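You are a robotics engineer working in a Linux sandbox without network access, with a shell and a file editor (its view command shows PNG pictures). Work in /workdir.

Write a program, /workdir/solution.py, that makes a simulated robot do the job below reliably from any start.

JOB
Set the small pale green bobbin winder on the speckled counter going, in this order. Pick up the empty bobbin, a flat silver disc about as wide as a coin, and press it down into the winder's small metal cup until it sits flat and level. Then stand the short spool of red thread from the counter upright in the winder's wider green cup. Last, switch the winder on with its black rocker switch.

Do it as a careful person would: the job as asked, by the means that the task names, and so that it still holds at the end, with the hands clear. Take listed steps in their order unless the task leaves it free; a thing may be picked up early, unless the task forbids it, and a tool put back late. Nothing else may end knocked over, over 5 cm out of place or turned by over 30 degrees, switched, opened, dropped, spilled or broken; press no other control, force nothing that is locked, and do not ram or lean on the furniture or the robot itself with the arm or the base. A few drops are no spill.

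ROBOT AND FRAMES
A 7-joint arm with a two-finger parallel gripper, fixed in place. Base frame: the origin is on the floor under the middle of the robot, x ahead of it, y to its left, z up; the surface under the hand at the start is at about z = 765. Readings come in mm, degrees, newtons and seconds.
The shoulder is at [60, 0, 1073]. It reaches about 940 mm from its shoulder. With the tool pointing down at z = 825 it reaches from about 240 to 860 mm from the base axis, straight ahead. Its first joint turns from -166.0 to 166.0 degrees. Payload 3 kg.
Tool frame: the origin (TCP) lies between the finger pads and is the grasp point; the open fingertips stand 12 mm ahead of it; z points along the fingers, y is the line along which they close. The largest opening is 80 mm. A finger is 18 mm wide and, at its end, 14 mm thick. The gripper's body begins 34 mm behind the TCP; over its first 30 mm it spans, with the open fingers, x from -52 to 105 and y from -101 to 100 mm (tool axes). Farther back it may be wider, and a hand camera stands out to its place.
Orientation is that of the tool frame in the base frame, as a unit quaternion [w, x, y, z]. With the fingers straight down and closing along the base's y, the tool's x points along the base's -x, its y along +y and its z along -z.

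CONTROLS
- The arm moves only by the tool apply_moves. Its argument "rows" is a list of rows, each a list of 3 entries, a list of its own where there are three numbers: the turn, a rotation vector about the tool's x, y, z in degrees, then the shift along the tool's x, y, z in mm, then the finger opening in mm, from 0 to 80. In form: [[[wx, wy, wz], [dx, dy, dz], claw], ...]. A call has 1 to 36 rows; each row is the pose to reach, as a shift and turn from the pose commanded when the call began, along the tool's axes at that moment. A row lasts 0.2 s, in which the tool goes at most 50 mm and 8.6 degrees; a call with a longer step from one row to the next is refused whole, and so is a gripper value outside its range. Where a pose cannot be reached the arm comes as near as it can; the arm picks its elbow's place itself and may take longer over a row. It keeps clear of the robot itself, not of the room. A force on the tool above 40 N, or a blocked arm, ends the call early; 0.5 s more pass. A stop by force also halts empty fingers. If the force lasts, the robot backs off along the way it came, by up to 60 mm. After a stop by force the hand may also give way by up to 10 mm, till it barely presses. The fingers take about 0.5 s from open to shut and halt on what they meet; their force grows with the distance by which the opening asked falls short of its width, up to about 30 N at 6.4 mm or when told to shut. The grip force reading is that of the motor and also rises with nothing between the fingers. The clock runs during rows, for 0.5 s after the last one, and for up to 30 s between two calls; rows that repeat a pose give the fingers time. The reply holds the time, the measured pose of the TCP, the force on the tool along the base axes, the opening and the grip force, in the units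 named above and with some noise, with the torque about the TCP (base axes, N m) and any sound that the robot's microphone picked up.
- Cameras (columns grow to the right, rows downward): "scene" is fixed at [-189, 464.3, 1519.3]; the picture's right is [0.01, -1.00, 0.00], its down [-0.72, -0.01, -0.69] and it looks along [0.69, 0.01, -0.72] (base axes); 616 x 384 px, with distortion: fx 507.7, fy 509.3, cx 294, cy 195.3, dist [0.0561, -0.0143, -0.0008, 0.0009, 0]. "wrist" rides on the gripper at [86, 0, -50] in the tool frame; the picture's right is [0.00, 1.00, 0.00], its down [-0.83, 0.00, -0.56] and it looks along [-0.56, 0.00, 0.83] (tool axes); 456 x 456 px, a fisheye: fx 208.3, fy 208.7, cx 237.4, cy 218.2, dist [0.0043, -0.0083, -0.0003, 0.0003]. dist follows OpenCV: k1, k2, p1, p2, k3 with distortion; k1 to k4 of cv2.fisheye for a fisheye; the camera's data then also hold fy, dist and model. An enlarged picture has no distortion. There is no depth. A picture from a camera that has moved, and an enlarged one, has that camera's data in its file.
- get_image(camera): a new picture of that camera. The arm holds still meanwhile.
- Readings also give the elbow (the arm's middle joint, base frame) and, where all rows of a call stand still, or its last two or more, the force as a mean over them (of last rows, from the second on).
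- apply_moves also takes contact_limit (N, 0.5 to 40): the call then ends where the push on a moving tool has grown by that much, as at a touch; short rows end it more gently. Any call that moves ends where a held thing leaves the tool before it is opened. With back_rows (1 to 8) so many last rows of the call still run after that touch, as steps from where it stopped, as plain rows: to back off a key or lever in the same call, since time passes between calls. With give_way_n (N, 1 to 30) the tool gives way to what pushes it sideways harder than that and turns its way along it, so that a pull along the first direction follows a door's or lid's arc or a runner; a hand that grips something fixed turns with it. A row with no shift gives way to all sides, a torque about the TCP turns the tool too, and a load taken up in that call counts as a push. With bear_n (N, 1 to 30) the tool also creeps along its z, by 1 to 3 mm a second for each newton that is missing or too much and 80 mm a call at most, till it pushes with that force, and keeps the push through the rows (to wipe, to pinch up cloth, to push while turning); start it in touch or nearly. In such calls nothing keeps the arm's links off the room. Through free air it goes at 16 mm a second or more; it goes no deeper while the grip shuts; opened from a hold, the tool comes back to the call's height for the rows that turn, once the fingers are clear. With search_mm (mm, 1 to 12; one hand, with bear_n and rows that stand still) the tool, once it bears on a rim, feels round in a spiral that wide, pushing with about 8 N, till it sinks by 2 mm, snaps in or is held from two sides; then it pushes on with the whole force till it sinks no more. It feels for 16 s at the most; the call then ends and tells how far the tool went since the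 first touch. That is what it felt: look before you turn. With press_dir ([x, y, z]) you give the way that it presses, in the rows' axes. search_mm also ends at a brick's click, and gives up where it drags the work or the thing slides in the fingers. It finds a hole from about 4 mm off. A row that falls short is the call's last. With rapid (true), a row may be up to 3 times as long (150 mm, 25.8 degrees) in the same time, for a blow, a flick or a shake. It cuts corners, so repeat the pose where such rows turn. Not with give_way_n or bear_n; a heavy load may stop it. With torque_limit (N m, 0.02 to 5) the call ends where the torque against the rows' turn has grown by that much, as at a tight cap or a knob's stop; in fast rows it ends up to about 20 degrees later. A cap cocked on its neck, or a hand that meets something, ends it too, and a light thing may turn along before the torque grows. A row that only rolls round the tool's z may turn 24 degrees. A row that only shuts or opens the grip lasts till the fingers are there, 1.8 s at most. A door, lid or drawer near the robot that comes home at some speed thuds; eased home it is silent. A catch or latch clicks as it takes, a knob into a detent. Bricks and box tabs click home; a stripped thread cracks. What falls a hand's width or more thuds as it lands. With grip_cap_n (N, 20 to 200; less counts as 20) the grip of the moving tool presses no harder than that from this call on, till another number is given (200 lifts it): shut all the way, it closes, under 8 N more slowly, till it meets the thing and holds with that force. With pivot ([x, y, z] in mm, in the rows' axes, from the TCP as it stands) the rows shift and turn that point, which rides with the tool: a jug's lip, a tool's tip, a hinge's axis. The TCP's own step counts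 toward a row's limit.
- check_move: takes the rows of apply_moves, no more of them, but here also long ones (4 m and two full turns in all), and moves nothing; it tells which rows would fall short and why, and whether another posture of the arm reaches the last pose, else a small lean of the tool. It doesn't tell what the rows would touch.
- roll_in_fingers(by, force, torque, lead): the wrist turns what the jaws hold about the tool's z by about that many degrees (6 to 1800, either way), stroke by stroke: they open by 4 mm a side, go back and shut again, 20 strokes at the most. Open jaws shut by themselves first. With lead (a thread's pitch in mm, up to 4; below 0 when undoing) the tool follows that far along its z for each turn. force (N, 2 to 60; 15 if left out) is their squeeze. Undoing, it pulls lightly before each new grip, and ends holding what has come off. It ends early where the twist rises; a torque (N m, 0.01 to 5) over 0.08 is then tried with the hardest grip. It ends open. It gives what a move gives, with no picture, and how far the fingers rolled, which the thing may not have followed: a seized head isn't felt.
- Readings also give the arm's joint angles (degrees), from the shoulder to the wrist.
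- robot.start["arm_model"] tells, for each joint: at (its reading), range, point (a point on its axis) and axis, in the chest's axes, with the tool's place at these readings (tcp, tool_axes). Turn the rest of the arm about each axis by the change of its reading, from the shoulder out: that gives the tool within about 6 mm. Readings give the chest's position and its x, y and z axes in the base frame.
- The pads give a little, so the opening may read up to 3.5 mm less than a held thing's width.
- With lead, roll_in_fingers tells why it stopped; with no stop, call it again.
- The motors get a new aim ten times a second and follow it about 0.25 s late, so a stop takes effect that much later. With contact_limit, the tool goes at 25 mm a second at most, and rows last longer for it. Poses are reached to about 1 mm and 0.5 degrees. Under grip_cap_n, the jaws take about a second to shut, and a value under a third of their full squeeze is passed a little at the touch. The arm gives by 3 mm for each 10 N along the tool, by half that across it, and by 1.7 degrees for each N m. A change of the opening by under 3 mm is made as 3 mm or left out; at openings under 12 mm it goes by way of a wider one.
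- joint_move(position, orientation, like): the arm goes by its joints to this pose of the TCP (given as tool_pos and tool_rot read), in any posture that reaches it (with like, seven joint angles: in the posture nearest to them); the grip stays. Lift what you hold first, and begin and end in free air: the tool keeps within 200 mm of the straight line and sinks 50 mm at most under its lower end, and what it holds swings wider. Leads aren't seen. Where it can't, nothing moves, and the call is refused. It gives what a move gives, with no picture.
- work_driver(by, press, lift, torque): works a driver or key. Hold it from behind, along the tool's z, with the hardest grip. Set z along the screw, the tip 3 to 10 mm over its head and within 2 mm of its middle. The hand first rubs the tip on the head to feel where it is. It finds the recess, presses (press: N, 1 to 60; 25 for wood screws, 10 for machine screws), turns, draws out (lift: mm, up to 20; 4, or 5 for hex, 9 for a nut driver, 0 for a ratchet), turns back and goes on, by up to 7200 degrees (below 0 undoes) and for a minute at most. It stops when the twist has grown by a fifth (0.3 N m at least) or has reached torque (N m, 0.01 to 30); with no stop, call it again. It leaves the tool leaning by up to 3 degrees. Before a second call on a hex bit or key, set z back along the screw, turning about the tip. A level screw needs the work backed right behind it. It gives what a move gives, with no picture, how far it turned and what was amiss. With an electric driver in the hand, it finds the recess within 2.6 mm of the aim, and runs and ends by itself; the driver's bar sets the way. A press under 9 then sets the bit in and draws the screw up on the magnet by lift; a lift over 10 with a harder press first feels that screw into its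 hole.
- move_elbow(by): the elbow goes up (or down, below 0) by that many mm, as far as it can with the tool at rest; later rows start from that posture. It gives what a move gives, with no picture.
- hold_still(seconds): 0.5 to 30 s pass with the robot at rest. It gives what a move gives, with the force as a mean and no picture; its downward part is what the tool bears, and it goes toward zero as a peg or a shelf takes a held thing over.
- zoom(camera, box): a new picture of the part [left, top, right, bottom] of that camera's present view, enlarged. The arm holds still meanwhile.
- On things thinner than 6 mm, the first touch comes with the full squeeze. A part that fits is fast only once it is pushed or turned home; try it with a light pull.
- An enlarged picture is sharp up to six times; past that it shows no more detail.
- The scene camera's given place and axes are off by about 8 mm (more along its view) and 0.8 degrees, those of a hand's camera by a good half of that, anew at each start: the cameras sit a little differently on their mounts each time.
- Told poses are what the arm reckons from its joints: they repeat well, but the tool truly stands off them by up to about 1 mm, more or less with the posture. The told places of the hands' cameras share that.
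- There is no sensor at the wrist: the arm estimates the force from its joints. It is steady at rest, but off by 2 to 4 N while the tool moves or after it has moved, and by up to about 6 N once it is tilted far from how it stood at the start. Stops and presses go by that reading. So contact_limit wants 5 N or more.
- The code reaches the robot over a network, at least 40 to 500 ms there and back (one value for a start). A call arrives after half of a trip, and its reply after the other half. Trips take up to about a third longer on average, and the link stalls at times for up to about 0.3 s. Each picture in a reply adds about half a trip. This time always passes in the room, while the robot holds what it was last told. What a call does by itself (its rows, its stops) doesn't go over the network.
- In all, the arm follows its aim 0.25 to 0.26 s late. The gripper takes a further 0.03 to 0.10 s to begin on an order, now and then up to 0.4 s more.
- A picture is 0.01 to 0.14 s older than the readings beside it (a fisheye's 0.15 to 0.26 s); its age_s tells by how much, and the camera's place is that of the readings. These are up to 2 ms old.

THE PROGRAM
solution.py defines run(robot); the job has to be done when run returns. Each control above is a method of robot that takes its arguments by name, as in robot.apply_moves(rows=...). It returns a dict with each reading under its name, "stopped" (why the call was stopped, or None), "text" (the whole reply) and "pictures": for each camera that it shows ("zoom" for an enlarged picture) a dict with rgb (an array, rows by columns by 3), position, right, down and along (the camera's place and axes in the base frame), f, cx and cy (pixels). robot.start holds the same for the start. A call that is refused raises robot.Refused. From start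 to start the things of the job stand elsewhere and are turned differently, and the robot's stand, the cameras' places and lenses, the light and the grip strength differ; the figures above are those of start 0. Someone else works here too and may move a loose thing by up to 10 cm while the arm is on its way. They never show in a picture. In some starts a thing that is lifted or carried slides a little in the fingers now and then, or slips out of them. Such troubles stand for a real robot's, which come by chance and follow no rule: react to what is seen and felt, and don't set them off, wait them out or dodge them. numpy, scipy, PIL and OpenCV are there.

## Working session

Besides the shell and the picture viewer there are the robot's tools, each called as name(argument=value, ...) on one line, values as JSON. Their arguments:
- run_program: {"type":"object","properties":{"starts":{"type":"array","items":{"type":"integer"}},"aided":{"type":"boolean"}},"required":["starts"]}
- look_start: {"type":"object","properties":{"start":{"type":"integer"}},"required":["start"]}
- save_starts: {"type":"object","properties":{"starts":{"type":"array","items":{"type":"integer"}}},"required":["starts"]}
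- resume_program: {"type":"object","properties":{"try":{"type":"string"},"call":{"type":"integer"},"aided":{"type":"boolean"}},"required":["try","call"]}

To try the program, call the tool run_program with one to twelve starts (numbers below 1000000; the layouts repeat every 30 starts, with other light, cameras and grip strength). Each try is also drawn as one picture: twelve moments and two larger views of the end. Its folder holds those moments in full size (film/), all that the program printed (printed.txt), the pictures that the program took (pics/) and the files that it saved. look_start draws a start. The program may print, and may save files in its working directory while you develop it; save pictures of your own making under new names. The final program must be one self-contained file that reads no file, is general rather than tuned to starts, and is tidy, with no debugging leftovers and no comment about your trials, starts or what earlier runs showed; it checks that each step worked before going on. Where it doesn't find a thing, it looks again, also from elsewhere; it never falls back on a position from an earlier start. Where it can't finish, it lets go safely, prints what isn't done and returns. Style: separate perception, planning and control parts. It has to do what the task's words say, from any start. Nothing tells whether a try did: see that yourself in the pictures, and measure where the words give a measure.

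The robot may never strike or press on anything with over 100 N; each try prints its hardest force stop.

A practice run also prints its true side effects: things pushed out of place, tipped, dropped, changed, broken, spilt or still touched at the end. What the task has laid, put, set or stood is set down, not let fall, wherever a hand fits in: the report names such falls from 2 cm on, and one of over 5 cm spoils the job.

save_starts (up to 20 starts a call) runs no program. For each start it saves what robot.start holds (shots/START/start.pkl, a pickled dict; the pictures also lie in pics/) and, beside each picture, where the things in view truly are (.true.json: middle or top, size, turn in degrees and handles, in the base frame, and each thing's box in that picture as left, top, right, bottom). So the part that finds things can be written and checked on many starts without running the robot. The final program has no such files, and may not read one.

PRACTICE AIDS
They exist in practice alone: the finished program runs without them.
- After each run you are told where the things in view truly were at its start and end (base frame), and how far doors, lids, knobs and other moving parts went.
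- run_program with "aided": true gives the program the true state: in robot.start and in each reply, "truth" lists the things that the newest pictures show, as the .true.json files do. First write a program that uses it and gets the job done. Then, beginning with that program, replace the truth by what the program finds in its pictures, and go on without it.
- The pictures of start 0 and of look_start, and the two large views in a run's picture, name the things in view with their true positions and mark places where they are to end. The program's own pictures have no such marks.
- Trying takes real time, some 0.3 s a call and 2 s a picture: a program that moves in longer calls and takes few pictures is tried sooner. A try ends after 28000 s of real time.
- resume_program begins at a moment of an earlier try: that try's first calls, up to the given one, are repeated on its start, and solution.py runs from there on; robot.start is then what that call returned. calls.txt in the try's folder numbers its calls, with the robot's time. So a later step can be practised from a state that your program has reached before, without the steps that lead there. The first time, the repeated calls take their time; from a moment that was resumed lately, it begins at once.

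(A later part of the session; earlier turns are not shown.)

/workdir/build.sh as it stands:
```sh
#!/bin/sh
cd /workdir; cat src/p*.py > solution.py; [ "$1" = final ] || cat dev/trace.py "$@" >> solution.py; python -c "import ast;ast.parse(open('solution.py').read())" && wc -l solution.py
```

```bash
cd /workdir && cat src/p3b_planner.py src/p4_control.py
```

```text
@dataclass(frozen=True, eq=False)
class Plan:
    """A working pose, and the route to the place from which the hand enters it."""
    pose: Pose
    route: list
    opening: float
    cost: float


@dataclass(frozen=True, eq=False)
class Stance:
    """How the arm might stand, to plan from there."""
    pose: Pose
    joints: np.ndarray
    width: float


class Planner:
    """Chooses hand poses and routes that keep the hand, its load and the forearm off the things around.

    A load is a Thing in the tool's frame.
    """
    WIDE_GAP, SAFE_GAP, LEAST_GAP = 25.0, 12.0, 4.0
    HOVER, STAND_OFF, OVER_RIM, OVER_COUNTER = 52.0, 62.0, 16.0, 20.0
    EASY_PITCH, PITCHES_AT_CUP = 20.0, (-12.0, 45.0)

    def __init__(self, arm, model, world):
        self.arm, self.model, self.world = arm, model, world

    def yaws_at(self, p, through=None, step=10.0):
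        """Headings of the hand that the last joint allows at a place, spaced so that they pass through the given one."""
        facing = 180.0 + heading(p - self.model.shoulder)
        yaws = (self.world.winder.yaw if through is None else through) + np.arange(-720.0, 721.0, step)
        return yaws[(facing - 115 < yaws) & (yaws < facing + 215)]

    def facing_winder(self, p, turned=0.0):
        """The heading that has the camera toward the back of the winder."""
        return self.yaws_at(p)[-1] - 60 + wrap(self.world.winder.yaw + 90 - self.yaws_at(p)[-1] + 60) + turned

    def high_at(self, bearing):
        """A pose at that bearing from the shoulder, well over all that stands on the counter."""
        return Pose(at_height(self.model.shoulder + level(bearing) * 450, COUNTER_Z + 435), 120.0 + bearing)

    def crowding(self, clear):
        return max(0.0, self.WIDE_GAP - clear) + 3 * max(0.0, self.SAFE_GAP - clear)

    def strain(self, joints, poses, clear):
        """The cost of the arm's postures and of the gaps along the poses (None if it won't do), and the last joints."""
        end, forearm, room = self.model.follow(joints, poses)
        clear = min(clear, *((solid.distance(forearm[..., :3]) - forearm[..., 3]).min() for solid in self.world.solids()))
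        if room < 2.0 or clear < self.LEAST_GAP:
            return None, end
        return self.crowding(clear) + max(0.0, 10.0 - room) + 0.6 * max(0.0, abs(end[2]) - 45.0), end

    def detours(self, start, goal):
        yield []
        middle = start.towards(goal, 0.5)
        for side in (70, -70):
            yield [middle.shifted(level(heading(goal.p - start.p) + 90) * side)]
        for spot in ((30, -230), (40, -130), (-40, -300)):
            hub = at_height(self.world.winder.to_base((*spot, 0)), max(start.p[2], goal.p[2]))
            yield [replace(middle, p=hub)]
            yield [replace(start, p=hub), replace(goal, p=hub)]

    def routes(self, goal, opening, load=None):
        """Yields (cost, poses, last joints) for ways to the goal that rise over what is in between, but no higher."""
        start, balls = self.arm.pose, np.vstack([HAND_BALLS, finger_balls(opening)])
        solids, margin = self.world.solids(), self.WIDE_GAP
        if load is not None:
            balls = np.vstack([balls, np.pad(load.surface(), ((0, 0), (0, 1)))])
            solids, margin = self.world.solids(load.kind), self.OVER_RIM
        at_ends = [gap(balls, [start, goal], [solid]).min() for solid in solids]
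        if gap(balls, [goal], solids)[0] < 0:
            return
        for vias in self.detours(start, goal):
            line = [start] + steps_through([start, *vias, goal], 16.0, 7.0)
            if load is not None:
                line = [replace(pose, p=at_height(pose.p, min(start.p[2], goal.p[2]))) for pose in line]
            points, lifts, index = riding(balls, line), np.zeros(len(line)), np.arange(len(line))
            lifts[[0, -1]] = start.p[2] - line[0].p[2], goal.p[2] - line[-1].p[2]
            for _ in range(2):
                lifts += np.max([solid.lift_to_clear(points + UP * lifts[:, None, None],
                                                     balls[:, 3] + np.clip(end - 1.0, 1.0, margin)).max(axis=1)
                                 for solid, end in zip(solids, at_ends)], axis=0)
                lifts = (lifts - 12.0 * np.maximum(abs(index[:, None] - index) - 1, 0)).max(axis=1)
            path = [start, *(pose.shifted(UP * lift) for pose, lift in zip(line, lifts)), goal]
            steps = steps_through(path, 25.0, 10.0)
            clear = min(gap(balls, steps, [solid]).min() + max(0.0, margin - end) for solid, end in zip(solids, at_ends))
            cost, joints = self.strain(self.arm.joints, steps, clear + self.WIDE_GAP - margin)
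            if cost is not None and clear > margin - 8.0:
                length = sum(np.linalg.norm(b.p - a.p) for a, b in zip(path, path[1:]))
                cost += 0.04 * (length - np.linalg.norm(goal.p - start.p)) + (0.02 if load is None else 0.2) * lifts.mean()
                yield cost, path[1:], joints
                if cost < 8.0:
                    return

    def route(self, goal, load=None):
        """The best way to the goal with the fingers as they are, or None."""
        return min(self.routes(goal, self.arm.width, load), key=lambda found: found[0], default=(0, None))[1]

    def choose(self, options, opening, rise, back=0.0, touches=(), load=None, routed=True):
        """The best of (cost, working pose) options. Each is entered from that rise above and that far behind it."""
        if not options:
            return None
        ignored = [name for name in touches if isinstance(name, Kind)] + ([load.kind] if load else [])
        stations = ((0, 0), (0.5, 0), (1, 0), (1, 0.5), (1, 1))[:5 if back else 3]
        poses = [pose.shifted(UP * up * rise - level(pose.yaw) * away * back) for _, pose in options for up, away in stations]
        gaps = np.minimum(gap(HAND_BALLS, poses, self.world.solids(*ignored)),
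                          gap(finger_balls(opening), poses, self.world.solids(*ignored, *touches)) + 4.0)
        gaps = gaps.reshape(len(options), -1).min(axis=1)
        queue = [(cost + self.crowding(clear), k, 0, None) for k, ((cost, _), clear) in enumerate(zip(options, gaps))
                 if clear >= self.LEAST_GAP]
        heapq.heapify(queue)
        routings = 0
        while queue:
            cost, k, stage, route = heapq.heappop(queue)
            pose = options[k][1]
            way_in = [pose.shifted(UP * rise - level(pose.yaw) * back), pose.shifted(UP * rise), pose]
            if stage == (2 if routed else 1):
                return Plan(pose, route, opening, cost + 10)
            if stage == 0:
                near = self.model.follow(self.arm.joints, self.arm.pose.steps_to(way_in[0], 60.0, 20.0))[0]
                found = [(0.0, None, near)]
            else:
                routings += 1
                found = self.routes(way_in[0], opening, load) if routings <= 12 else []
            for effort, route, joints in sorted(found, key=lambda way: way[0]):
                strain = self.strain(joints, steps_through(way_in, 25.0, 10.0), gaps[k])[0]
                if strain is not None:
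                    heapq.heappush(queue, (options[k][0] + strain + 0.2 * effort - 10 * stage, k, stage + 1, route))
                    break
        return None

    def elbow_swing(self, hub, make_plan, cost):
        """Joint angles at the hub with the elbow swung aside so that make_plan gets under that cost; or None."""
        joints, best = self.model.follow(self.arm.joints, self.arm.pose.steps_to(hub, 25.0, 10.0))[0], None
        for third in (25.0, 45.0, 0.0, -30.0):
            swung = self.model.swung(joints, hub, third)
            plan = make_plan(Planner(Stance(hub, swung, self.arm.width), self.model, self.world))
            if plan is not None and plan.cost < cost:
                cost, best = plan.cost - 5.0, swung
        return best

    def grasp(self, thing):
        """A grasp across the thing. Where room is short: less open, at more angles, and at last off its middle."""
        grips = self.grips_on_end if abs(thing.axis[2]) > 0.978 else self.grips_on_side
        for spare, step, offsets in ((22, 10, (0,)), (12, 5, (0,)), (12, 10, (-5, 5))):
            options = [(cost, pose.shifted(level(pose.yaw) * off)) for cost, pose in grips(thing, step) for off in offsets]
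            plan = self.choose(options, 2 * thing.kind.radius + spare, self.HOVER, touches=(thing.kind, "counter"))
            if plan is not None:
                return plan
        return None

    def grips_on_end(self, thing, step):
        """Grips on a thing that stands. One that stands on its head is taken so that it can be laid over."""
        options, wanted = [], self.EASY_PITCH if thing.axis[2] > 0 else 50.0
        pitches = range(-10, 41, 10) if step == 10 else range(-20, 56, 5)
        for yaw, pitch in itertools.product(self.yaws_at(thing.centre, step=step), pitches):
            tcp = at_height(thing.centre + level(yaw) * 0.075 * pitch, thing.lowest + thing.kind.free_foot + tip_drop(pitch))
            cost = 1.1 * abs(pitch - wanted) + 0.05 * abs(yaw - self.facing_winder(tcp, -30))
            options.append((cost + 30 * (not self.PITCHES_AT_CUP[0] <= pitch <= self.PITCHES_AT_CUP[1]), Pose(tcp, yaw, pitch)))
        return options

    def grips_on_side(self, thing, step, only_righting=False):
        """Grips on a thing that lies or leans, best such that the hand can then pitch it upright."""
        kind, options = thing.kind, []
        for yaw, pitch in itertools.product(self.yaws_at(thing.centre, heading(thing.axis), 180.0), range(-10, 51, step)):
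            lean = thing.lean(yaw)
            lean -= 180.0 * (kind is BOBBIN and lean > 60)
            left = abs(pitch - lean - np.clip(pitch - lean, -30.0, 45.0))
            tcp = thing.centre + thing.axis * (10.0 if kind is SPOOL and left < kind.safe_lean else 0.0)
            pose = Pose(at_height(tcp, max(tcp[2], thing.lowest + 3.0 + tip_drop(pitch))), yaw, pitch)
            if left < kind.safe_lean:
                options.append((0.5 * left, pose))
            elif not only_righting and (kind is SPOOL or pitch < 25):
                options.append((80 + abs(pitch - 10), pose))
        return options

    @staticmethod
    def upright_pitch(load):
        return -load.carried_by(Pose(np.zeros(3), 0.0)).lean(0.0)

    def seat(self, load, yaw, pitch):
        """The pose at which the load's foot is on the floor of its cup."""
        cup, pose = load.kind.cup, Pose(np.zeros(3), yaw, pitch)
        return pose.shifted(self.world.winder.to_base(cup.at(cup.floor)) - load.carried_by(pose).foot)

    def insertion(self, load):
        cup, pitch = load.kind.cup, self.upright_pitch(load)
        if not self.PITCHES_AT_CUP[0] <= pitch <= self.PITCHES_AT_CUP[1]:
            return None
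        place = self.world.winder.to_base(cup.at(cup.floor))
        options = [(0.15 * abs(yaw - self.facing_winder(place)), self.seat(load, yaw, pitch)) for yaw in self.yaws_at(place)]
        return self.choose(options, load.kind.opening, cup.rim - cup.floor + self.OVER_RIM, self.STAND_OFF,
                           touches=("winder",), load=load)

    def set_down(self, load):
        """A free place on the counter: upright if the hand can do that, else lying so that the next grasp can."""
        kind, upright = load.kind, self.upright_pitch(load)
        pitches = np.arange(-30.0, 46.0, 5.0)
        stands = abs(pitches - upright).min() < kind.safe_lean
        off = abs(pitches - upright) if stands else abs(abs(wrap(pitches - upright)) - 90)
        choices = [(off[k], pitches[k]) for k in np.argsort(off)[:5] if not stands or off[k] < kind.safe_lean]
        spots = self.world.winder.to_base(lattice(range(-80, 140, 35), range(-330, -110, 35), (10,)))
        room = np.min([solid.distance(spots) for solid in self.world.solids(kind, "counter")], axis=0)
        for k in np.argsort(0.15 * np.linalg.norm(spots - self.arm.pose.p, axis=1) - np.minimum(room, 90))[:8]:
            options = []
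            for yaw in self.yaws_at(spots[k], step=20.0):
                if stands or self.can_be_righted(load.carried_by(Pose(spots[k], yaw, choices[0][1]))):
                    for cost, pitch in choices:
                        lowest = min(load.carried_by(Pose(np.zeros(3), yaw, pitch)).lowest, -tip_drop(pitch))
                        options.append((cost + 0.05 * abs(yaw - self.arm.pose.yaw),
                                        Pose(at_height(spots[k], COUNTER_Z - lowest), yaw, pitch)))
            plan = self.choose(options, kind.opening, self.OVER_COUNTER, touches=("counter",), load=load)
            if plan is not None:
                return plan
        return None

    def can_be_righted(self, thing):
        """Whether, once it lies on the counter with its present heading, a grip can stand it up."""
        lying = Thing(thing.kind, at_height(thing.centre, COUNTER_Z + thing.kind.radius), level(heading(thing.axis)))
        return self.choose(self.grips_on_side(lying, 10, only_righting=True), 2 * thing.kind.radius + 22, self.HOVER,
                           touches=(thing.kind, "counter"), routed=False) is not None

    def switch_press(self):
        """A pose with the shut fingertips' lowest edge on the rocker's "I" end."""
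        place = self.world.winder.to_base(ROCKER_ON_END)
        options = [(cost + 0.15 * abs(yaw - self.facing_winder(place)),
                    Pose(place + UP * tip_drop(pitch) + level(yaw) * (4.3 if pitch == 20 else 1.8), yaw, pitch))
                   for yaw in self.yaws_at(place) for cost, pitch in ((0, 20), (10, 30))]
        return self.choose(options, 0.0, 25.0, touches=("winder",))


# ======================================================================================================
# Control
# ======================================================================================================

class Arm:
    """Turns hand poses into calls, and keeps track of the pose that the robot was last told."""
    ROW_TIME, ROW_TURN, MOST_ROWS = 0.2, 8.0, 34

    def __init__(self, robot):
        self.robot, self.reading = robot, robot.start
        self.opening = round(self.width)
        self.pose = Pose(self.position, self.joints[0] - self.joints[6] + 180.0)
        self.adopt_reading()

    @property
    def position(self):
        return np.array(self.reading["tool_pos"])

    @property
    def joints(self):
        return np.array(self.reading["joint angles"])

    @property
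    def width(self):
        return self.reading["gripper_width"]

    @property
    def measured(self):
        return self.position, Rotation.from_quat(np.roll(self.reading["tool_rot"], -1)).as_matrix()

    @property
    def measured_pose(self):
        p, axes = self.measured
        yaw = self.pose.yaw + wrap(heading(axes[:, 1]) + 90.0 - self.pose.yaw)
        return Pose(p, yaw, float(np.degrees(np.arctan2(axes[:, 2] @ level(yaw), -axes[2, 2]))))

    def holds(self, kind):
        return -4.0 < self.width - 2 * kind.radius < 2.5

    def adopt_reading(self):
        self.pose, self.aim_axes = self.measured_pose, self.measured[1]

    def rows(self, poses):
        return [[np.degrees(Rotation.from_matrix(self.aim_axes.T @ pose.axes).as_rotvec()).tolist(),
                 ((pose.p - self.pose.p) @ self.aim_axes).tolist(), float(self.opening)] for pose in poses]

    def can_follow(self, poses):
        return "short" not in self.robot.check_move(rows=self.rows(poses))["text"]

    def send(self, poses, **guards):
        """One call with a row for each pose. Tells whether it ran to its end."""
        self.reading = self.robot.apply_moves(rows=self.rows(poses), **guards)
        stopped = self.reading["stopped"]
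        if stopped:
            poses = sorted(steps_through([self.pose, *poses], 0.25, 0.25),
                           key=lambda pose: -np.linalg.norm(pose.p - self.position))
        self.pose, self.aim_axes = poses[-1], poses[-1].axes
        short = len(self.pose.steps_to(self.measured_pose, 5.0, 5.0)) > 1
        if short or (stopped and "row's line" not in stopped):
            self.adopt_reading()
        return not (stopped or short)

    def follow(self, path, speed=220.0, **guards):
        """Moves through the poses at that speed. Tells whether it got to the last."""
        fine = steps_through([self.pose, *path], 1.0, 0.4)
        rows, last = [], self.pose
        for pose, after in zip(fine, fine[1:]):
            if (np.linalg.norm(after.p - last.p) > speed * self.ROW_TIME
                    or np.hypot(after.yaw - last.yaw, after.pitch - last.pitch) > self.ROW_TURN):
                rows.append(pose)
                last = pose
        rows.append(fine[-1])
        while rows:
            count = next((k for k, pose in enumerate(rows) if k >= self.MOST_ROWS or abs(pose.yaw - self.pose.yaw) > 150),
                         len(rows))
            chunk, rows = rows[:count], rows[count:]
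            if not self.send(chunk if rows else chunk + chunk[-1:], **guards):
                return False
        return True

    def go_by_joints(self, pose, like):
        """Takes the pose in a posture like these joint angles. Tells whether the robot found a way."""
        orientation = np.roll(Rotation.from_matrix(pose.axes).as_quat(), 1)
        try:
            self.reading = self.robot.joint_move(position=pose.p.tolist(), orientation=orientation.tolist(), like=list(like))
        except self.robot.Refused:
            return False
        self.pose = pose
        self.adopt_reading()
        return True

    def swing_elbow(self, joints):
        """Takes a posture near these joint angles, asking for more while it falls short. The hand comes back to its pose."""
        before, pose = self.joints, self.measured_pose
        for part in (1.0, 1.5, 2.0, 2.6):
            if (self.joints - before) @ (joints - before) < 0.8 * (joints - before) @ (joints - before):
                self.go_by_joints(pose, before + part * (joints - before))

    def trim(self):
        """Makes up for what the hand stands beside its aim."""
        aim = self.pose.p
        for _ in range(2):
            if apart(aim, self.position) > 0.5:
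                self.send([self.pose.shifted(at_height(aim - self.position, 0.0))] * 2)

    def rise(self, by, speed=120.0):
        return self.follow([self.pose.shifted(UP * by)], speed)

    def touch_down(self, z, force):
        """Lowers the hand slowly until it pushes with about that force or has reached that height."""
        self.follow([replace(self.pose, p=at_height(self.pose.p, z))], 10.0, contact_limit=force)

    def grip(self, opening):
        self.opening = opening
        self.send([self.pose] * 3)
```

```bash
cd /workdir && cat src/p5_task.py; cat dev/trace.py; cat dev/sum.py
```

```text
# ======================================================================================================
# The job
# ======================================================================================================

class Unfinished(Exception):
    """A step that could not be done, with the reason."""


class Job:
    """The steps of the job, each checked before the next."""
    # Places to look from, in the winder's frame: position, turn from facing the winder's back, pitch.
    HIGH_VIEWS = (((20, -270, 345), -180, 10), ((20, -250, 345), -90, 0), ((20, -210, 345), 0, 20))
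    TOP_VIEW = ((22, -68, 150), 0, 20)
    LOW_VIEWS = (((20, -200, 170), -70, 10), TOP_VIEW)
    SEARCH_VIEWS = (((20, -300, 270), 0, 20), ((20, -200, 250), -170, 10), ((60, -170, 220), -80, 20),
                    ((30, -10, 170), 0, 20), ((-20, -260, 200), -130, 20))
    FRONT_VIEW = ((10, -210, 150), 0, 30)
    HUB = (35, -190, 210)
    CARRY_SPEED, MOST_ROUNDS = 100.0, 14
    ORDER = (BOBBIN, SPOOL)

    def __init__(self, robot):
        self.arm = Arm(robot)
        self.eyes = Eyes(robot, self.arm)
        self.world = World(Frame(self.arm.position))
        self.planner = Planner(self.arm, ArmModel(robot.start), self.world)
        self.held = None

    # ---- getting about

    def travel(self, goal):
        if len(self.arm.pose.steps_to(goal, 3.0, 1.0)) == 1:
            return True
        route = self.planner.route(goal)
        return route is not None and self.arm.follow(route)

    def get_round_mast(self):
        """Where the mast of the robot's stand bars the arm's way to the front, takes it there the other way round."""
        arm, high_at = self.arm, self.planner.high_at
        bearing = heading(arm.position - self.planner.model.shoulder)
        side = np.sign(bearing)
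        if abs(bearing) < 90 or arm.can_follow([replace(arm.pose, p=at_height(high_at(side * 60).p, arm.position[2]))]):
            return
        for back in np.arange(abs(bearing) + 10, 225, 20):
            arm.follow([high_at(side * back)])
            for front in -side * np.arange(0, 80, 15):
                if back > 165 and arm.go_by_joints(high_at(front), (front, -20, 0, 125, 0, 75, 60)):
                    arm.follow([high_at(0)])
                    return
        raise Unfinished("the arm cannot get past the mast of its stand")

    def go_look(self, place, turned, pitch):
        p = self.world.winder.to_base(place)
        return self.travel(Pose(p, self.planner.facing_winder(p, turned), pitch))

    def with_good_elbow(self, make_plan):
        """A plan for the empty hand. Where there is none or only a cramped one, the elbow is first swung aside."""
        plan, p = make_plan(self.planner), self.world.winder.to_base(self.HUB)
        hub = Pose(p, self.planner.facing_winder(p, -60), 10)
        for cramped in (30.0, np.inf, np.inf):
            if plan is not None and plan.cost < cramped:
                break
            joints = self.planner.elbow_swing(hub, make_plan, np.inf if plan is None else plan.cost - 12.0)
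            if joints is None:
                break
            if self.travel(hub):
                self.arm.swing_elbow(joints)
            plan = make_plan(self.planner)
        return plan

    def carry(self, route):
        return self.arm.follow(route, self.CARRY_SPEED) and self.arm.holds(self.held.kind)

    # ---- finding things

    def spot_winder(self):
        """The winder's frame to a few cm: from the fixed camera, else from the hand, turned in a half circle."""
        winder = self.eyes.rough_winder("scene") or self.eyes.rough_winder("wrist")
        for bearing in (0, 30, 60, -30, -60):
            if winder is None:
                self.arm.follow([Pose(at_height(level(bearing) * 430, COUNTER_Z + 345), 180.0 + bearing, 10.0)])
                winder = self.eyes.rough_winder("wrist") or self.eyes.rough_winder("scene")
        if winder is None:
            raise Unfinished("the winder is not in sight")
        return winder

    def survey(self):
        """Finds the winder and what stands around it, and calibrates the hand's camera on the way."""
        world, eyes = self.world, self.eyes
        self.arm.rise(max(0.0, COUNTER_Z + 345 - self.arm.position[2]))
        self.get_round_mast()
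        world.winder = self.spot_winder()
        pictures = []
        for views in (self.HIGH_VIEWS, self.LOW_VIEWS):
            for view in views:
                if self.go_look(*view):
                    pictures.append(eyes.picture())
                    winder, score = find_winder(eyes.view(pictures[-1]))
                    world.winder = winder if score > 1.2 else world.winder
            eyes.mount = calibrate(pictures, world.winder)
            if eyes.mount is None:
                raise Unfinished("the hand's camera could not be calibrated")
            self.note_appliances(pictures)
        self.measure_winder()
        self.note_appliances(pictures)
        for picture in pictures:
            self.note_spools(eyes.view(picture))

    def note_appliances(self, pictures):
        views, near = [self.eyes.view(picture) for picture in pictures[2::-1]], self.world.winder.origin
        marks = [next((place for place in (find_landmark(view, *mark, near) for view in views) if place is not None), None)
                 for mark in ((PINK, 220, (1500, 16000)), (ORANGE, 95, (180, 700)))]
        self.world.place_appliances(*marks)

    def note_spools(self, view):
        for spool in self.eyes.standing_spools(view, self.world):
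            known = self.world.things.get(spool.kind)
            if known is None or apart(known.centre, spool.centre) > 12:
                self.world.things[spool.kind] = spool

    def measure_winder(self):
        for place in (self.TOP_VIEW[0], (25, -110, 140), (0, -60, 170)):
            winder = self.eyes.exact_winder() if self.go_look(place, 0, 20) else None
            if winder is not None:
                self.world.winder = winder
                return
        raise Unfinished("the winder's cups are not in sight")

    def look_into_cup(self, kind):
        """The thing if it is in or on its cup, seen from above."""
        place = self.world.winder.to_base(kind.cup.at(kind.cup.floor + kind.height / 2))
        return self.eyes.inspect(kind, place, self.world, 22) if self.go_look(*self.TOP_VIEW) else None

    def looks_for(self, kind):
        """Yields what each look shows of the thing: at its cup, then all over the counter, then close by. Twice over."""
        middle = self.world.winder.to_base((20, -180, 0))
        for _ in range(2):
            yield self.look_into_cup(kind)
            for view in self.SEARCH_VIEWS:
                if self.go_look(*view):
                    yield self.eyes.scan(kind, self.world, middle, 300)
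            if kind is BOBBIN:
                yield from map(self.examine, self.eyes.take_hints())

    def examine(self, place):
        """Looks for the bobbin at a place from close by and from several sides."""
        p = at_height(place, max(place[2] + 85, COUNTER_Z + 100))
        for turned in (-10, -70, -130):
            if self.travel(Pose(p, self.planner.facing_winder(p, turned))):
                bobbin = self.eyes.inspect(BOBBIN, place, self.world, 15)
                if bobbin is not None:
                    return bobbin
        return None

    def look_again(self, kind, near):
        """Renews what is known of the thing: at that place, else around it. Forgets it if it isn't there."""
        thing = self.eyes.inspect(kind, near, self.world) or self.eyes.scan(kind, self.world, near, 125)
        self.world.note(kind, thing)
        return thing

    # ---- handling things

    def load(self, kind):
        """Takes the thing up anew from wherever it is, until the hand has put it home and it is seen to stand there."""
        world, sightings = self.world, filter(None, self.looks_for(kind))
        for _ in range(self.MOST_ROUNDS):
            thing = world.things.get(kind) or next(sightings, None)
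            if thing is None:
                raise Unfinished(f"the {kind.name} is nowhere in sight where the hand can take it")
            world.note(kind, thing)
            if self.pick_up(thing):
                # How deep a bobbin from the cup sits in the fingers isn't known well enough: it goes by way of the counter.
                went_home = not (kind is BOBBIN and world.at_cup(METAL_CUP, thing.centre)) and self.insert()
                if not went_home and self.arm.holds(kind):
                    self.set_down()
                self.let_go()
                if went_home and world.seats(world.things.get(kind)):
                    return
                sightings = filter(None, self.looks_for(kind))
        raise Unfinished(f"the {kind.name} did not get into its cup")

    def pick_up(self, thing):
        arm, kind = self.arm, thing.kind
        plan = self.with_good_elbow(lambda planner: planner.grasp(thing))
        if plan is None:
            self.world.note(kind, None)
            return False
        arm.opening = plan.opening
        if not arm.follow(plan.route):
            return False
        self.note_spools(self.eyes.look())
        seen = self.look_again(kind, thing.centre)
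        if seen is None or np.linalg.norm(seen.centre - thing.centre) > 7 or seen.axis @ thing.axis < 0.99:
            return False
        grasp = plan.pose.shifted(seen.centre - thing.centre)
        arm.follow([grasp.shifted(UP * 35), grasp], 60.0, contact_limit=8)
        if abs(arm.position[2] - grasp.p[2]) < 4:
            arm.grip(0)
        self.held = seen.seen_from(arm.measured_pose)
        if arm.opening == 0 and arm.holds(kind) and self.carry([arm.pose.shifted(UP * self.planner.OVER_COUNTER)]):
            self.world.note(kind, None)
            return True
        self.let_go()
        return False

    def check_load(self):
        """Looks at the load. Tells whether it still sits in the fingers much as it did."""
        before, now = self.held, self.eyes.load(self.held)
        self.held = now or before
        return now is not None and np.linalg.norm(now.foot - before.foot) < 4.5 and now.axis @ before.axis > 0.996

    def insert(self):
        """Carries the load to its cup and presses it home. Tells whether it went all the way down and lies level."""
        arm, world, kind, cup = self.arm, self.world, self.held.kind, self.held.kind.cup
        depth = cup.rim - cup.floor
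        self.check_load()
        for _ in range(5):
            plan = self.planner.insertion(self.held)
            if plan is None or not self.carry(plan.route):
                return False
            rim = self.eyes.cup(world.winder, cup)
            if rim is None:
                self.measure_winder()
                continue
            world.winder = Frame(world.winder.origin + rim - world.winder.to_base(cup.at(cup.rim)), world.winder.yaw)
            if not self.check_load():
                continue
            seat = self.planner.seat(self.held, plan.pose.yaw, plan.pose.pitch)
            if not self.carry([seat.shifted(UP * (depth + self.planner.OVER_RIM))]):
                return False
            if not self.check_load():
                continue
            seat = self.planner.seat(self.held, plan.pose.yaw, plan.pose.pitch)
            if not self.carry([seat.shifted(UP * (depth + 10)), seat.shifted(UP * (depth + 4))]):
                return False
            arm.trim()
            arm.touch_down(seat.p[2] - 5, 8)
            if not arm.holds(kind):
                return False
            if arm.position[2] - seat.p[2] < 0.6 * depth:
                arm.grip(kind.opening)
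                return kind is SPOOL or self.eyes.bobbin_is_level(world.winder)
            if not self.carry([seat.shifted(UP * (depth + self.planner.OVER_RIM))]) or kind is BOBBIN:
                return False
            self.check_load()
        return False

    def set_down(self):
        """Puts the load on a free part of the counter, from where it can be taken with a better grip."""
        for _ in range(3):
            plan = self.planner.set_down(self.held)
            if plan is None or not self.carry(plan.route) or self.check_load():
                break
        self.lower_load()

    def lower_load(self):
        if self.arm.holds(self.held.kind):
            foot = min(self.held.carried_by(self.arm.pose).surface(), key=lambda point: point[2])
            clear = max(0.0, foot[2] - self.world.support(foot) - 20)
            self.arm.follow([self.arm.pose.shifted(-UP * clear)], 25.0, contact_limit=6)
            self.arm.touch_down(self.arm.pose.p[2] - (foot[2] - clear - COUNTER_Z) - 5, 6)

    def let_go(self):
        """Opens the fingers, rises clear and looks where the thing is now."""
        thing, self.held = self.held.carried_by(self.arm.pose), None
        self.arm.grip(max(self.arm.opening, thing.kind.opening))
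        self.arm.rise(58)
        self.world.note(thing.kind, thing)
        self.eyes.hints.clear()
        support = self.world.support(thing.centre)
        seen = self.look_again(thing.kind, at_height(thing.centre, min(thing.centre[2], support + thing.kind.height / 2)))
        if seen and seen.kind is BOBBIN and self.world.at_cup(METAL_CUP, seen.centre) and not self.world.seats(seen):
            self.world.note(BOBBIN, None)

    def count_seated(self):
        """How many of the things, taken in the job's order, are seen to stand in their cups."""
        for count, kind in enumerate(self.ORDER):
            self.world.note(kind, self.look_into_cup(kind))
            if not self.world.seats(self.world.things.get(kind)):
                return count
        return len(self.ORDER)

    def switch_on(self):
        arm = self.arm
        arm.grip(0)
        for force in (10, 18, 30):
            plan = self.with_good_elbow(Planner.switch_press)
            if plan is not None and arm.follow([*plan.route, plan.pose.shifted(UP * 5)]):
                arm.touch_down(plan.pose.p[2] - 4 - force / 2.5, force)
                arm.rise(35)
            if self.go_look(*self.FRONT_VIEW) and self.eyes.lamp(self.world.winder):
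                return
        raise Unfinished("the winder's lamp did not light")

    def withdraw(self):
        """Sets down what is still in the hand and takes the hand clear."""
        if self.held is not None:
            self.set_down()
            self.let_go()
        self.go_look(*self.SEARCH_VIEWS[0])


def run(robot):
    job = Job(robot)
    to_do = ["seat the bobbin in the metal cup", "stand the red spool in the green cup", "switch the winder on"]
    done = 0
    try:
        job.survey()
        for _ in range(3):
            for kind in job.ORDER[done:]:
                job.load(kind)
                done += 1
            done = job.count_seated()
            if done == len(job.ORDER):
                break
        else:
            raise Unfinished(f"the {job.ORDER[done].name} does not stay in its cup")
        job.switch_on()
        print("Done: the bobbin and the spool are in their cups and the winder runs.")
    except (Unfinished, robot.Refused) as reason:
        job.withdraw()
        print(f"Stopped because {reason}. Not done: {'; '.join(to_do[done:])}.")

# ---- development tracing
import pickle as _pk, time as _tm, traceback as _tb
_LOG=[]; _OUT=[]; _ST={'tag':'','truth':None,'F':None,'t':0}
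def _say(*a): _OUT.append('%5.1f '%_ST['t']+' '.join(str(x) for x in a))
def _loc(p): return (_ST['F'] or _ST['job'].world.winder).to_local(np.array(p,float)).round(1).tolist()
def _tr(kind):
    t=_ST['truth']
    if not t or kind not in(BOBBIN,SPOOL): return ''
    x=_ST.get(kind)
    if not x: return ''
    return ' TRUE %s tilt %s'%(_loc(x['centre']),x['tilt'])
def _fmt(x):
    if isinstance(x,Thing):
        if np.linalg.norm(x.centre)<150:
            y=x.carried_by(_ST['job'].arm.measured_pose); return 'load%s lean %.1f at %s'%(x.centre.round(1).tolist(),y.lean(_ST['job'].arm.pose.yaw),_loc(y.centre))+_tr(x.kind)
        return '%s %s tilt %.0f hd %.0f'%(x.kind.name,_loc(x.centre),x.tilt,heading(x.axis)-_ST['job'].world.winder.yaw)+_tr(x.kind)
    if isinstance(x,Plan): return 'plan %s cost %.0f yaw %.0f pitch %.0f top %.0f'%(_loc(x.pose.p),x.cost,x.pose.yaw-_ST['job'].world.winder.yaw,x.pose.pitch,max([p.p[2] for p in x.route or [x.pose]])-765)
    if isinstance(x,Frame): return 'frame %s %.1f'%(_loc(x.origin),x.yaw-(_ST['F'].yaw if _ST['F'] else 0))
    if isinstance(x,np.ndarray) and x.shape==(3,): return str(_loc(x))
    if isinstance(x,np.ndarray): return str(x.round(2).tolist())
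    if isinstance(x,(tuple,list)): return '('+', '.join(_fmt(y) for y in x)+')'
    if isinstance(x,(float,np.floating)): return '%.2f'%x
    return str(x)
class _Rec:
    def __init__(s,robot): s._r=robot; s.start=robot.start; s.Refused=robot.Refused; _LOG.append(('start',{},robot.start,'')); s.see(robot.start)
    def see(s,r):
        t=r.get('truth'); _ST['t']=r.get('time_s',_ST['t'])
        if t:
            if _ST['F'] is None: _ST['F']=Frame(np.array(t[1]['top'])-turn(UP*t[1]['yaw'])@[38,5,0],t[1]['yaw'])
            _ST['truth']=t
            for k,x in enumerate(t[:3]):
                if x['name']=='empty bobbin': _ST[BOBBIN]=x
                if x['name']=='thread spool' and k and t[k-1]['name'].endswith('seat'): _ST[SPOOL]=x
    def __getattr__(s,n):
        f=getattr(s._r,n)
        def call(**k):
            r=f(**k); _LOG.append((n,k,r,_ST['tag'])); s.see(r)
            if n=='apply_moves' and (r['stopped'] or 'heard' in r['text'] or 'short' in r['text']):
                _say('  #%d'%(len(_LOG)-1),'stop:',(r['stopped'] or '')[:62],_loc(r['tool_pos']),'w',r['gripper_width'],[l for l in r['text'].splitlines() if l.startswith('heard') or 'short' in l])
            return r
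        return call
def _wrap(owner,name,show=True,tag=True):
    f=getattr(owner,name) if owner else globals()[name]
    def g(*a,**k):
        old=_ST['tag']
        if tag: _ST['tag']=old+'/'+name+''.join(':'+x.name.split()[-1] for x in a if isinstance(x,Kind))
        t=_tm.process_time()
        try: r=f(*a,**k)
        finally: _ST['tag']=old
        if show: _say('#%d'%(len(_LOG)-1),old.split('/')[-1]+'.'+name,'->',_fmt(r),'(%.0fs)'%(_tm.process_time()-t) if _tm.process_time()-t>3 else '')
        return r
    setattr(owner,name,g) if owner else globals().__setitem__(name,g)
for _n in('survey','load','pick_up','insert','set_down','let_go','count_seated','switch_on','look_into_cup','withdraw','examine'): _wrap(Job,_n,_n in('insert','count_seated'))
for _n in('take_hints','rough_winder','exact_winder','cup','inspect','scan','load','lamp','bobbin_is_level'): _wrap(Eyes,_n)
_wrap(None,'bobbin_in_cup')
for _n in('insertion','set_down','switch_press'): _wrap(Planner,_n)
_wrap(None,'calibrate'); _wrap(None,'find_landmark')
_grasp=Planner.grasp
def _g(self,thing):
    r=_grasp(self,thing)
    if isinstance(self.arm,Arm): _say('grasp ->',_fmt(r))
    return r
Planner.grasp=_g
_wrap(Planner,'elbow_swing')
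_td=Arm.touch_down
def _t(self,z,force):
    _td(self,z,force); _say('#%d'%(len(_LOG)-1),'touch dz %.1f'%(self.position[2]-z-5),'xy err',(self.position-self.pose.p)[:2].round(1),'joints',self.joints.round())
Arm.touch_down=_t
_ji=Job.__init__
def _j(self,robot): _ji(self,robot); _ST['job']=self
Job.__init__=_j
def _save():
    import os
    out=[]
    for i,(n,k,r,t) in enumerate(_LOG):
        r=dict(r)
        if r.get('pictures'):
            r['pictures']={c:dict(p) for c,p in r['pictures'].items()}
            for p in r['pictures'].values(): p['rgb']=cv2.imencode('.png',p['rgb'])[1].tobytes()
        out.append((n,k,r,t))
    for j in range(0,len(out),80): _pk.dump(out[j:j+80],open('log%02d.pkl'%(j//80),'wb'))
_run=run
def run(robot):
    rec=_Rec(robot)
    try: _run(rec)
    except Exception: _say(_tb.format_exc()); print(_tb.format_exc()[-600:])
    finally:
        _save(); open('trace.txt','w').write('\n'.join(_OUT)+'\n'); np.save('mount.npy',_ST['job'].eyes.mount)
import sys; sys.path.insert(0,'dev')
from data import *
import re
S=src('p0','p1')
for d in sorted(glob.glob('runs/%s_*'%sys.argv[1])):
    run=d[5:]; L=log(run); T=open(d+'/trace.txt').read()
    line=run+' %.0fs'%L[-1][2].get('time_s',0)
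    if 'truth' in L[0][2]:
        F=tframe(S,L[0][2]['truth']); b=[x for n,k,r,t in L for x in (r.get('truth') or []) if x['name']=='empty bobbin'][-1]
        line+=' bob %s tilt %s'%((F.to_local(np.array(b['centre']))-(38,5,52)).round(1),b['tilt'])
    c=lambda p: len(re.findall(p,T))
    print(line,'| picks',c('grasp -> plan'),'noplan',c('grasp -> None'),'slips',c('held thing left'),'setdown',c('set_down.set_down'),'cupNone',c('insert.cup -> None'),'loadNone',c(r'\.load -> None'),'scanNone',c(r'load:\w+.scan -> None'),'short',c('short by'),'elbow',c(r'elbow_swing -> \['),'tilts',re.findall(r'bobbin_in_cup -> bobbin \[.*?\] tilt (\d+)',T),'dz',re.findall(r'touch dz (\S+)',T),'Traceback'*c('Traceback'))
```

```bash
cd /workdir && ./build.sh final && awk 'length>120{print FILENAME":"FNR": "length}' src/*.py; python -m pyflakes solution.py 2>&1 | head; python -m pycodestyle --version 2>&1 | head -1; cat dev/sub.py; df -h . | tail -1; du -sh runs
```

```text
1684 solution.py
src/p2b_find.py:68: 123
src/p2b_find.py:70: 125
src/p2b_find.py:108: 124
src/p2b_find.py:113: 123
src/p2b_find.py:114: 124
src/p2c_spool.py:38: 127
src/p2c_spool.py:60: 121
src/p2c_spool.py:104: 121
src/p2c_spool.py:184: 130
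src/p2c_spool.py:191: 126
src/p2c_spool.py:198: 126
src/p2c_spool.py:215: 122
src/p2c_spool.py:224: 129
src/p2c_spool.py:235: 123
src/p2d_eyes.py:115: 121
src/p3_planning.py:50: 121
src/p3_planning.py:51: 124
src/p3_planning.py:69: 124
src/p3_planning.py:74: 124
src/p3b_planner.py:33: 121
src/p3b_planner.py:52: 122
src/p3b_planner.py:90: 121
src/p3b_planner.py:94: 123
src/p3b_planner.py:109: 126
src/p3b_planner.py:150: 123
src/p3b_planner.py:161: 125
src/p3b_planner.py:163: 128
src/p3b_planner.py:169: 122
src/p3b_planner.py:195: 125
src/p4_control.py:76: 122
src/p4_control.py:87: 125
src/p4_control.py:95: 125
src/p5_task.py:113: 123
src/p5_task.py:137: 121
src/p5_task.py:174: 124
src/p5_task.py:273: 122
python3.13: No module named pyflakes
python3.13: No module named pycodestyle
def sub(p,old,new):
    p='src/'+p+'.py' if '/' not in p else p
    s=open(p).read(); assert s.count(old)==1,(p,old,s.count(old)); open(p,'w').write(s.replace(old,new))
def between(p,a,b,new):
    p='src/'+p+'.py' if '/' not in p else p
    s=open(p).read(); assert s.count(a)==1,(p,a,s.count(a)); i=s.index(a); j=s.index(b,i) if b else len(s); open(p,'w').write(s[:i]+new+s[j:])
/dev/vda        252G  3.5G   78G   5% /
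1.8G	runs
```

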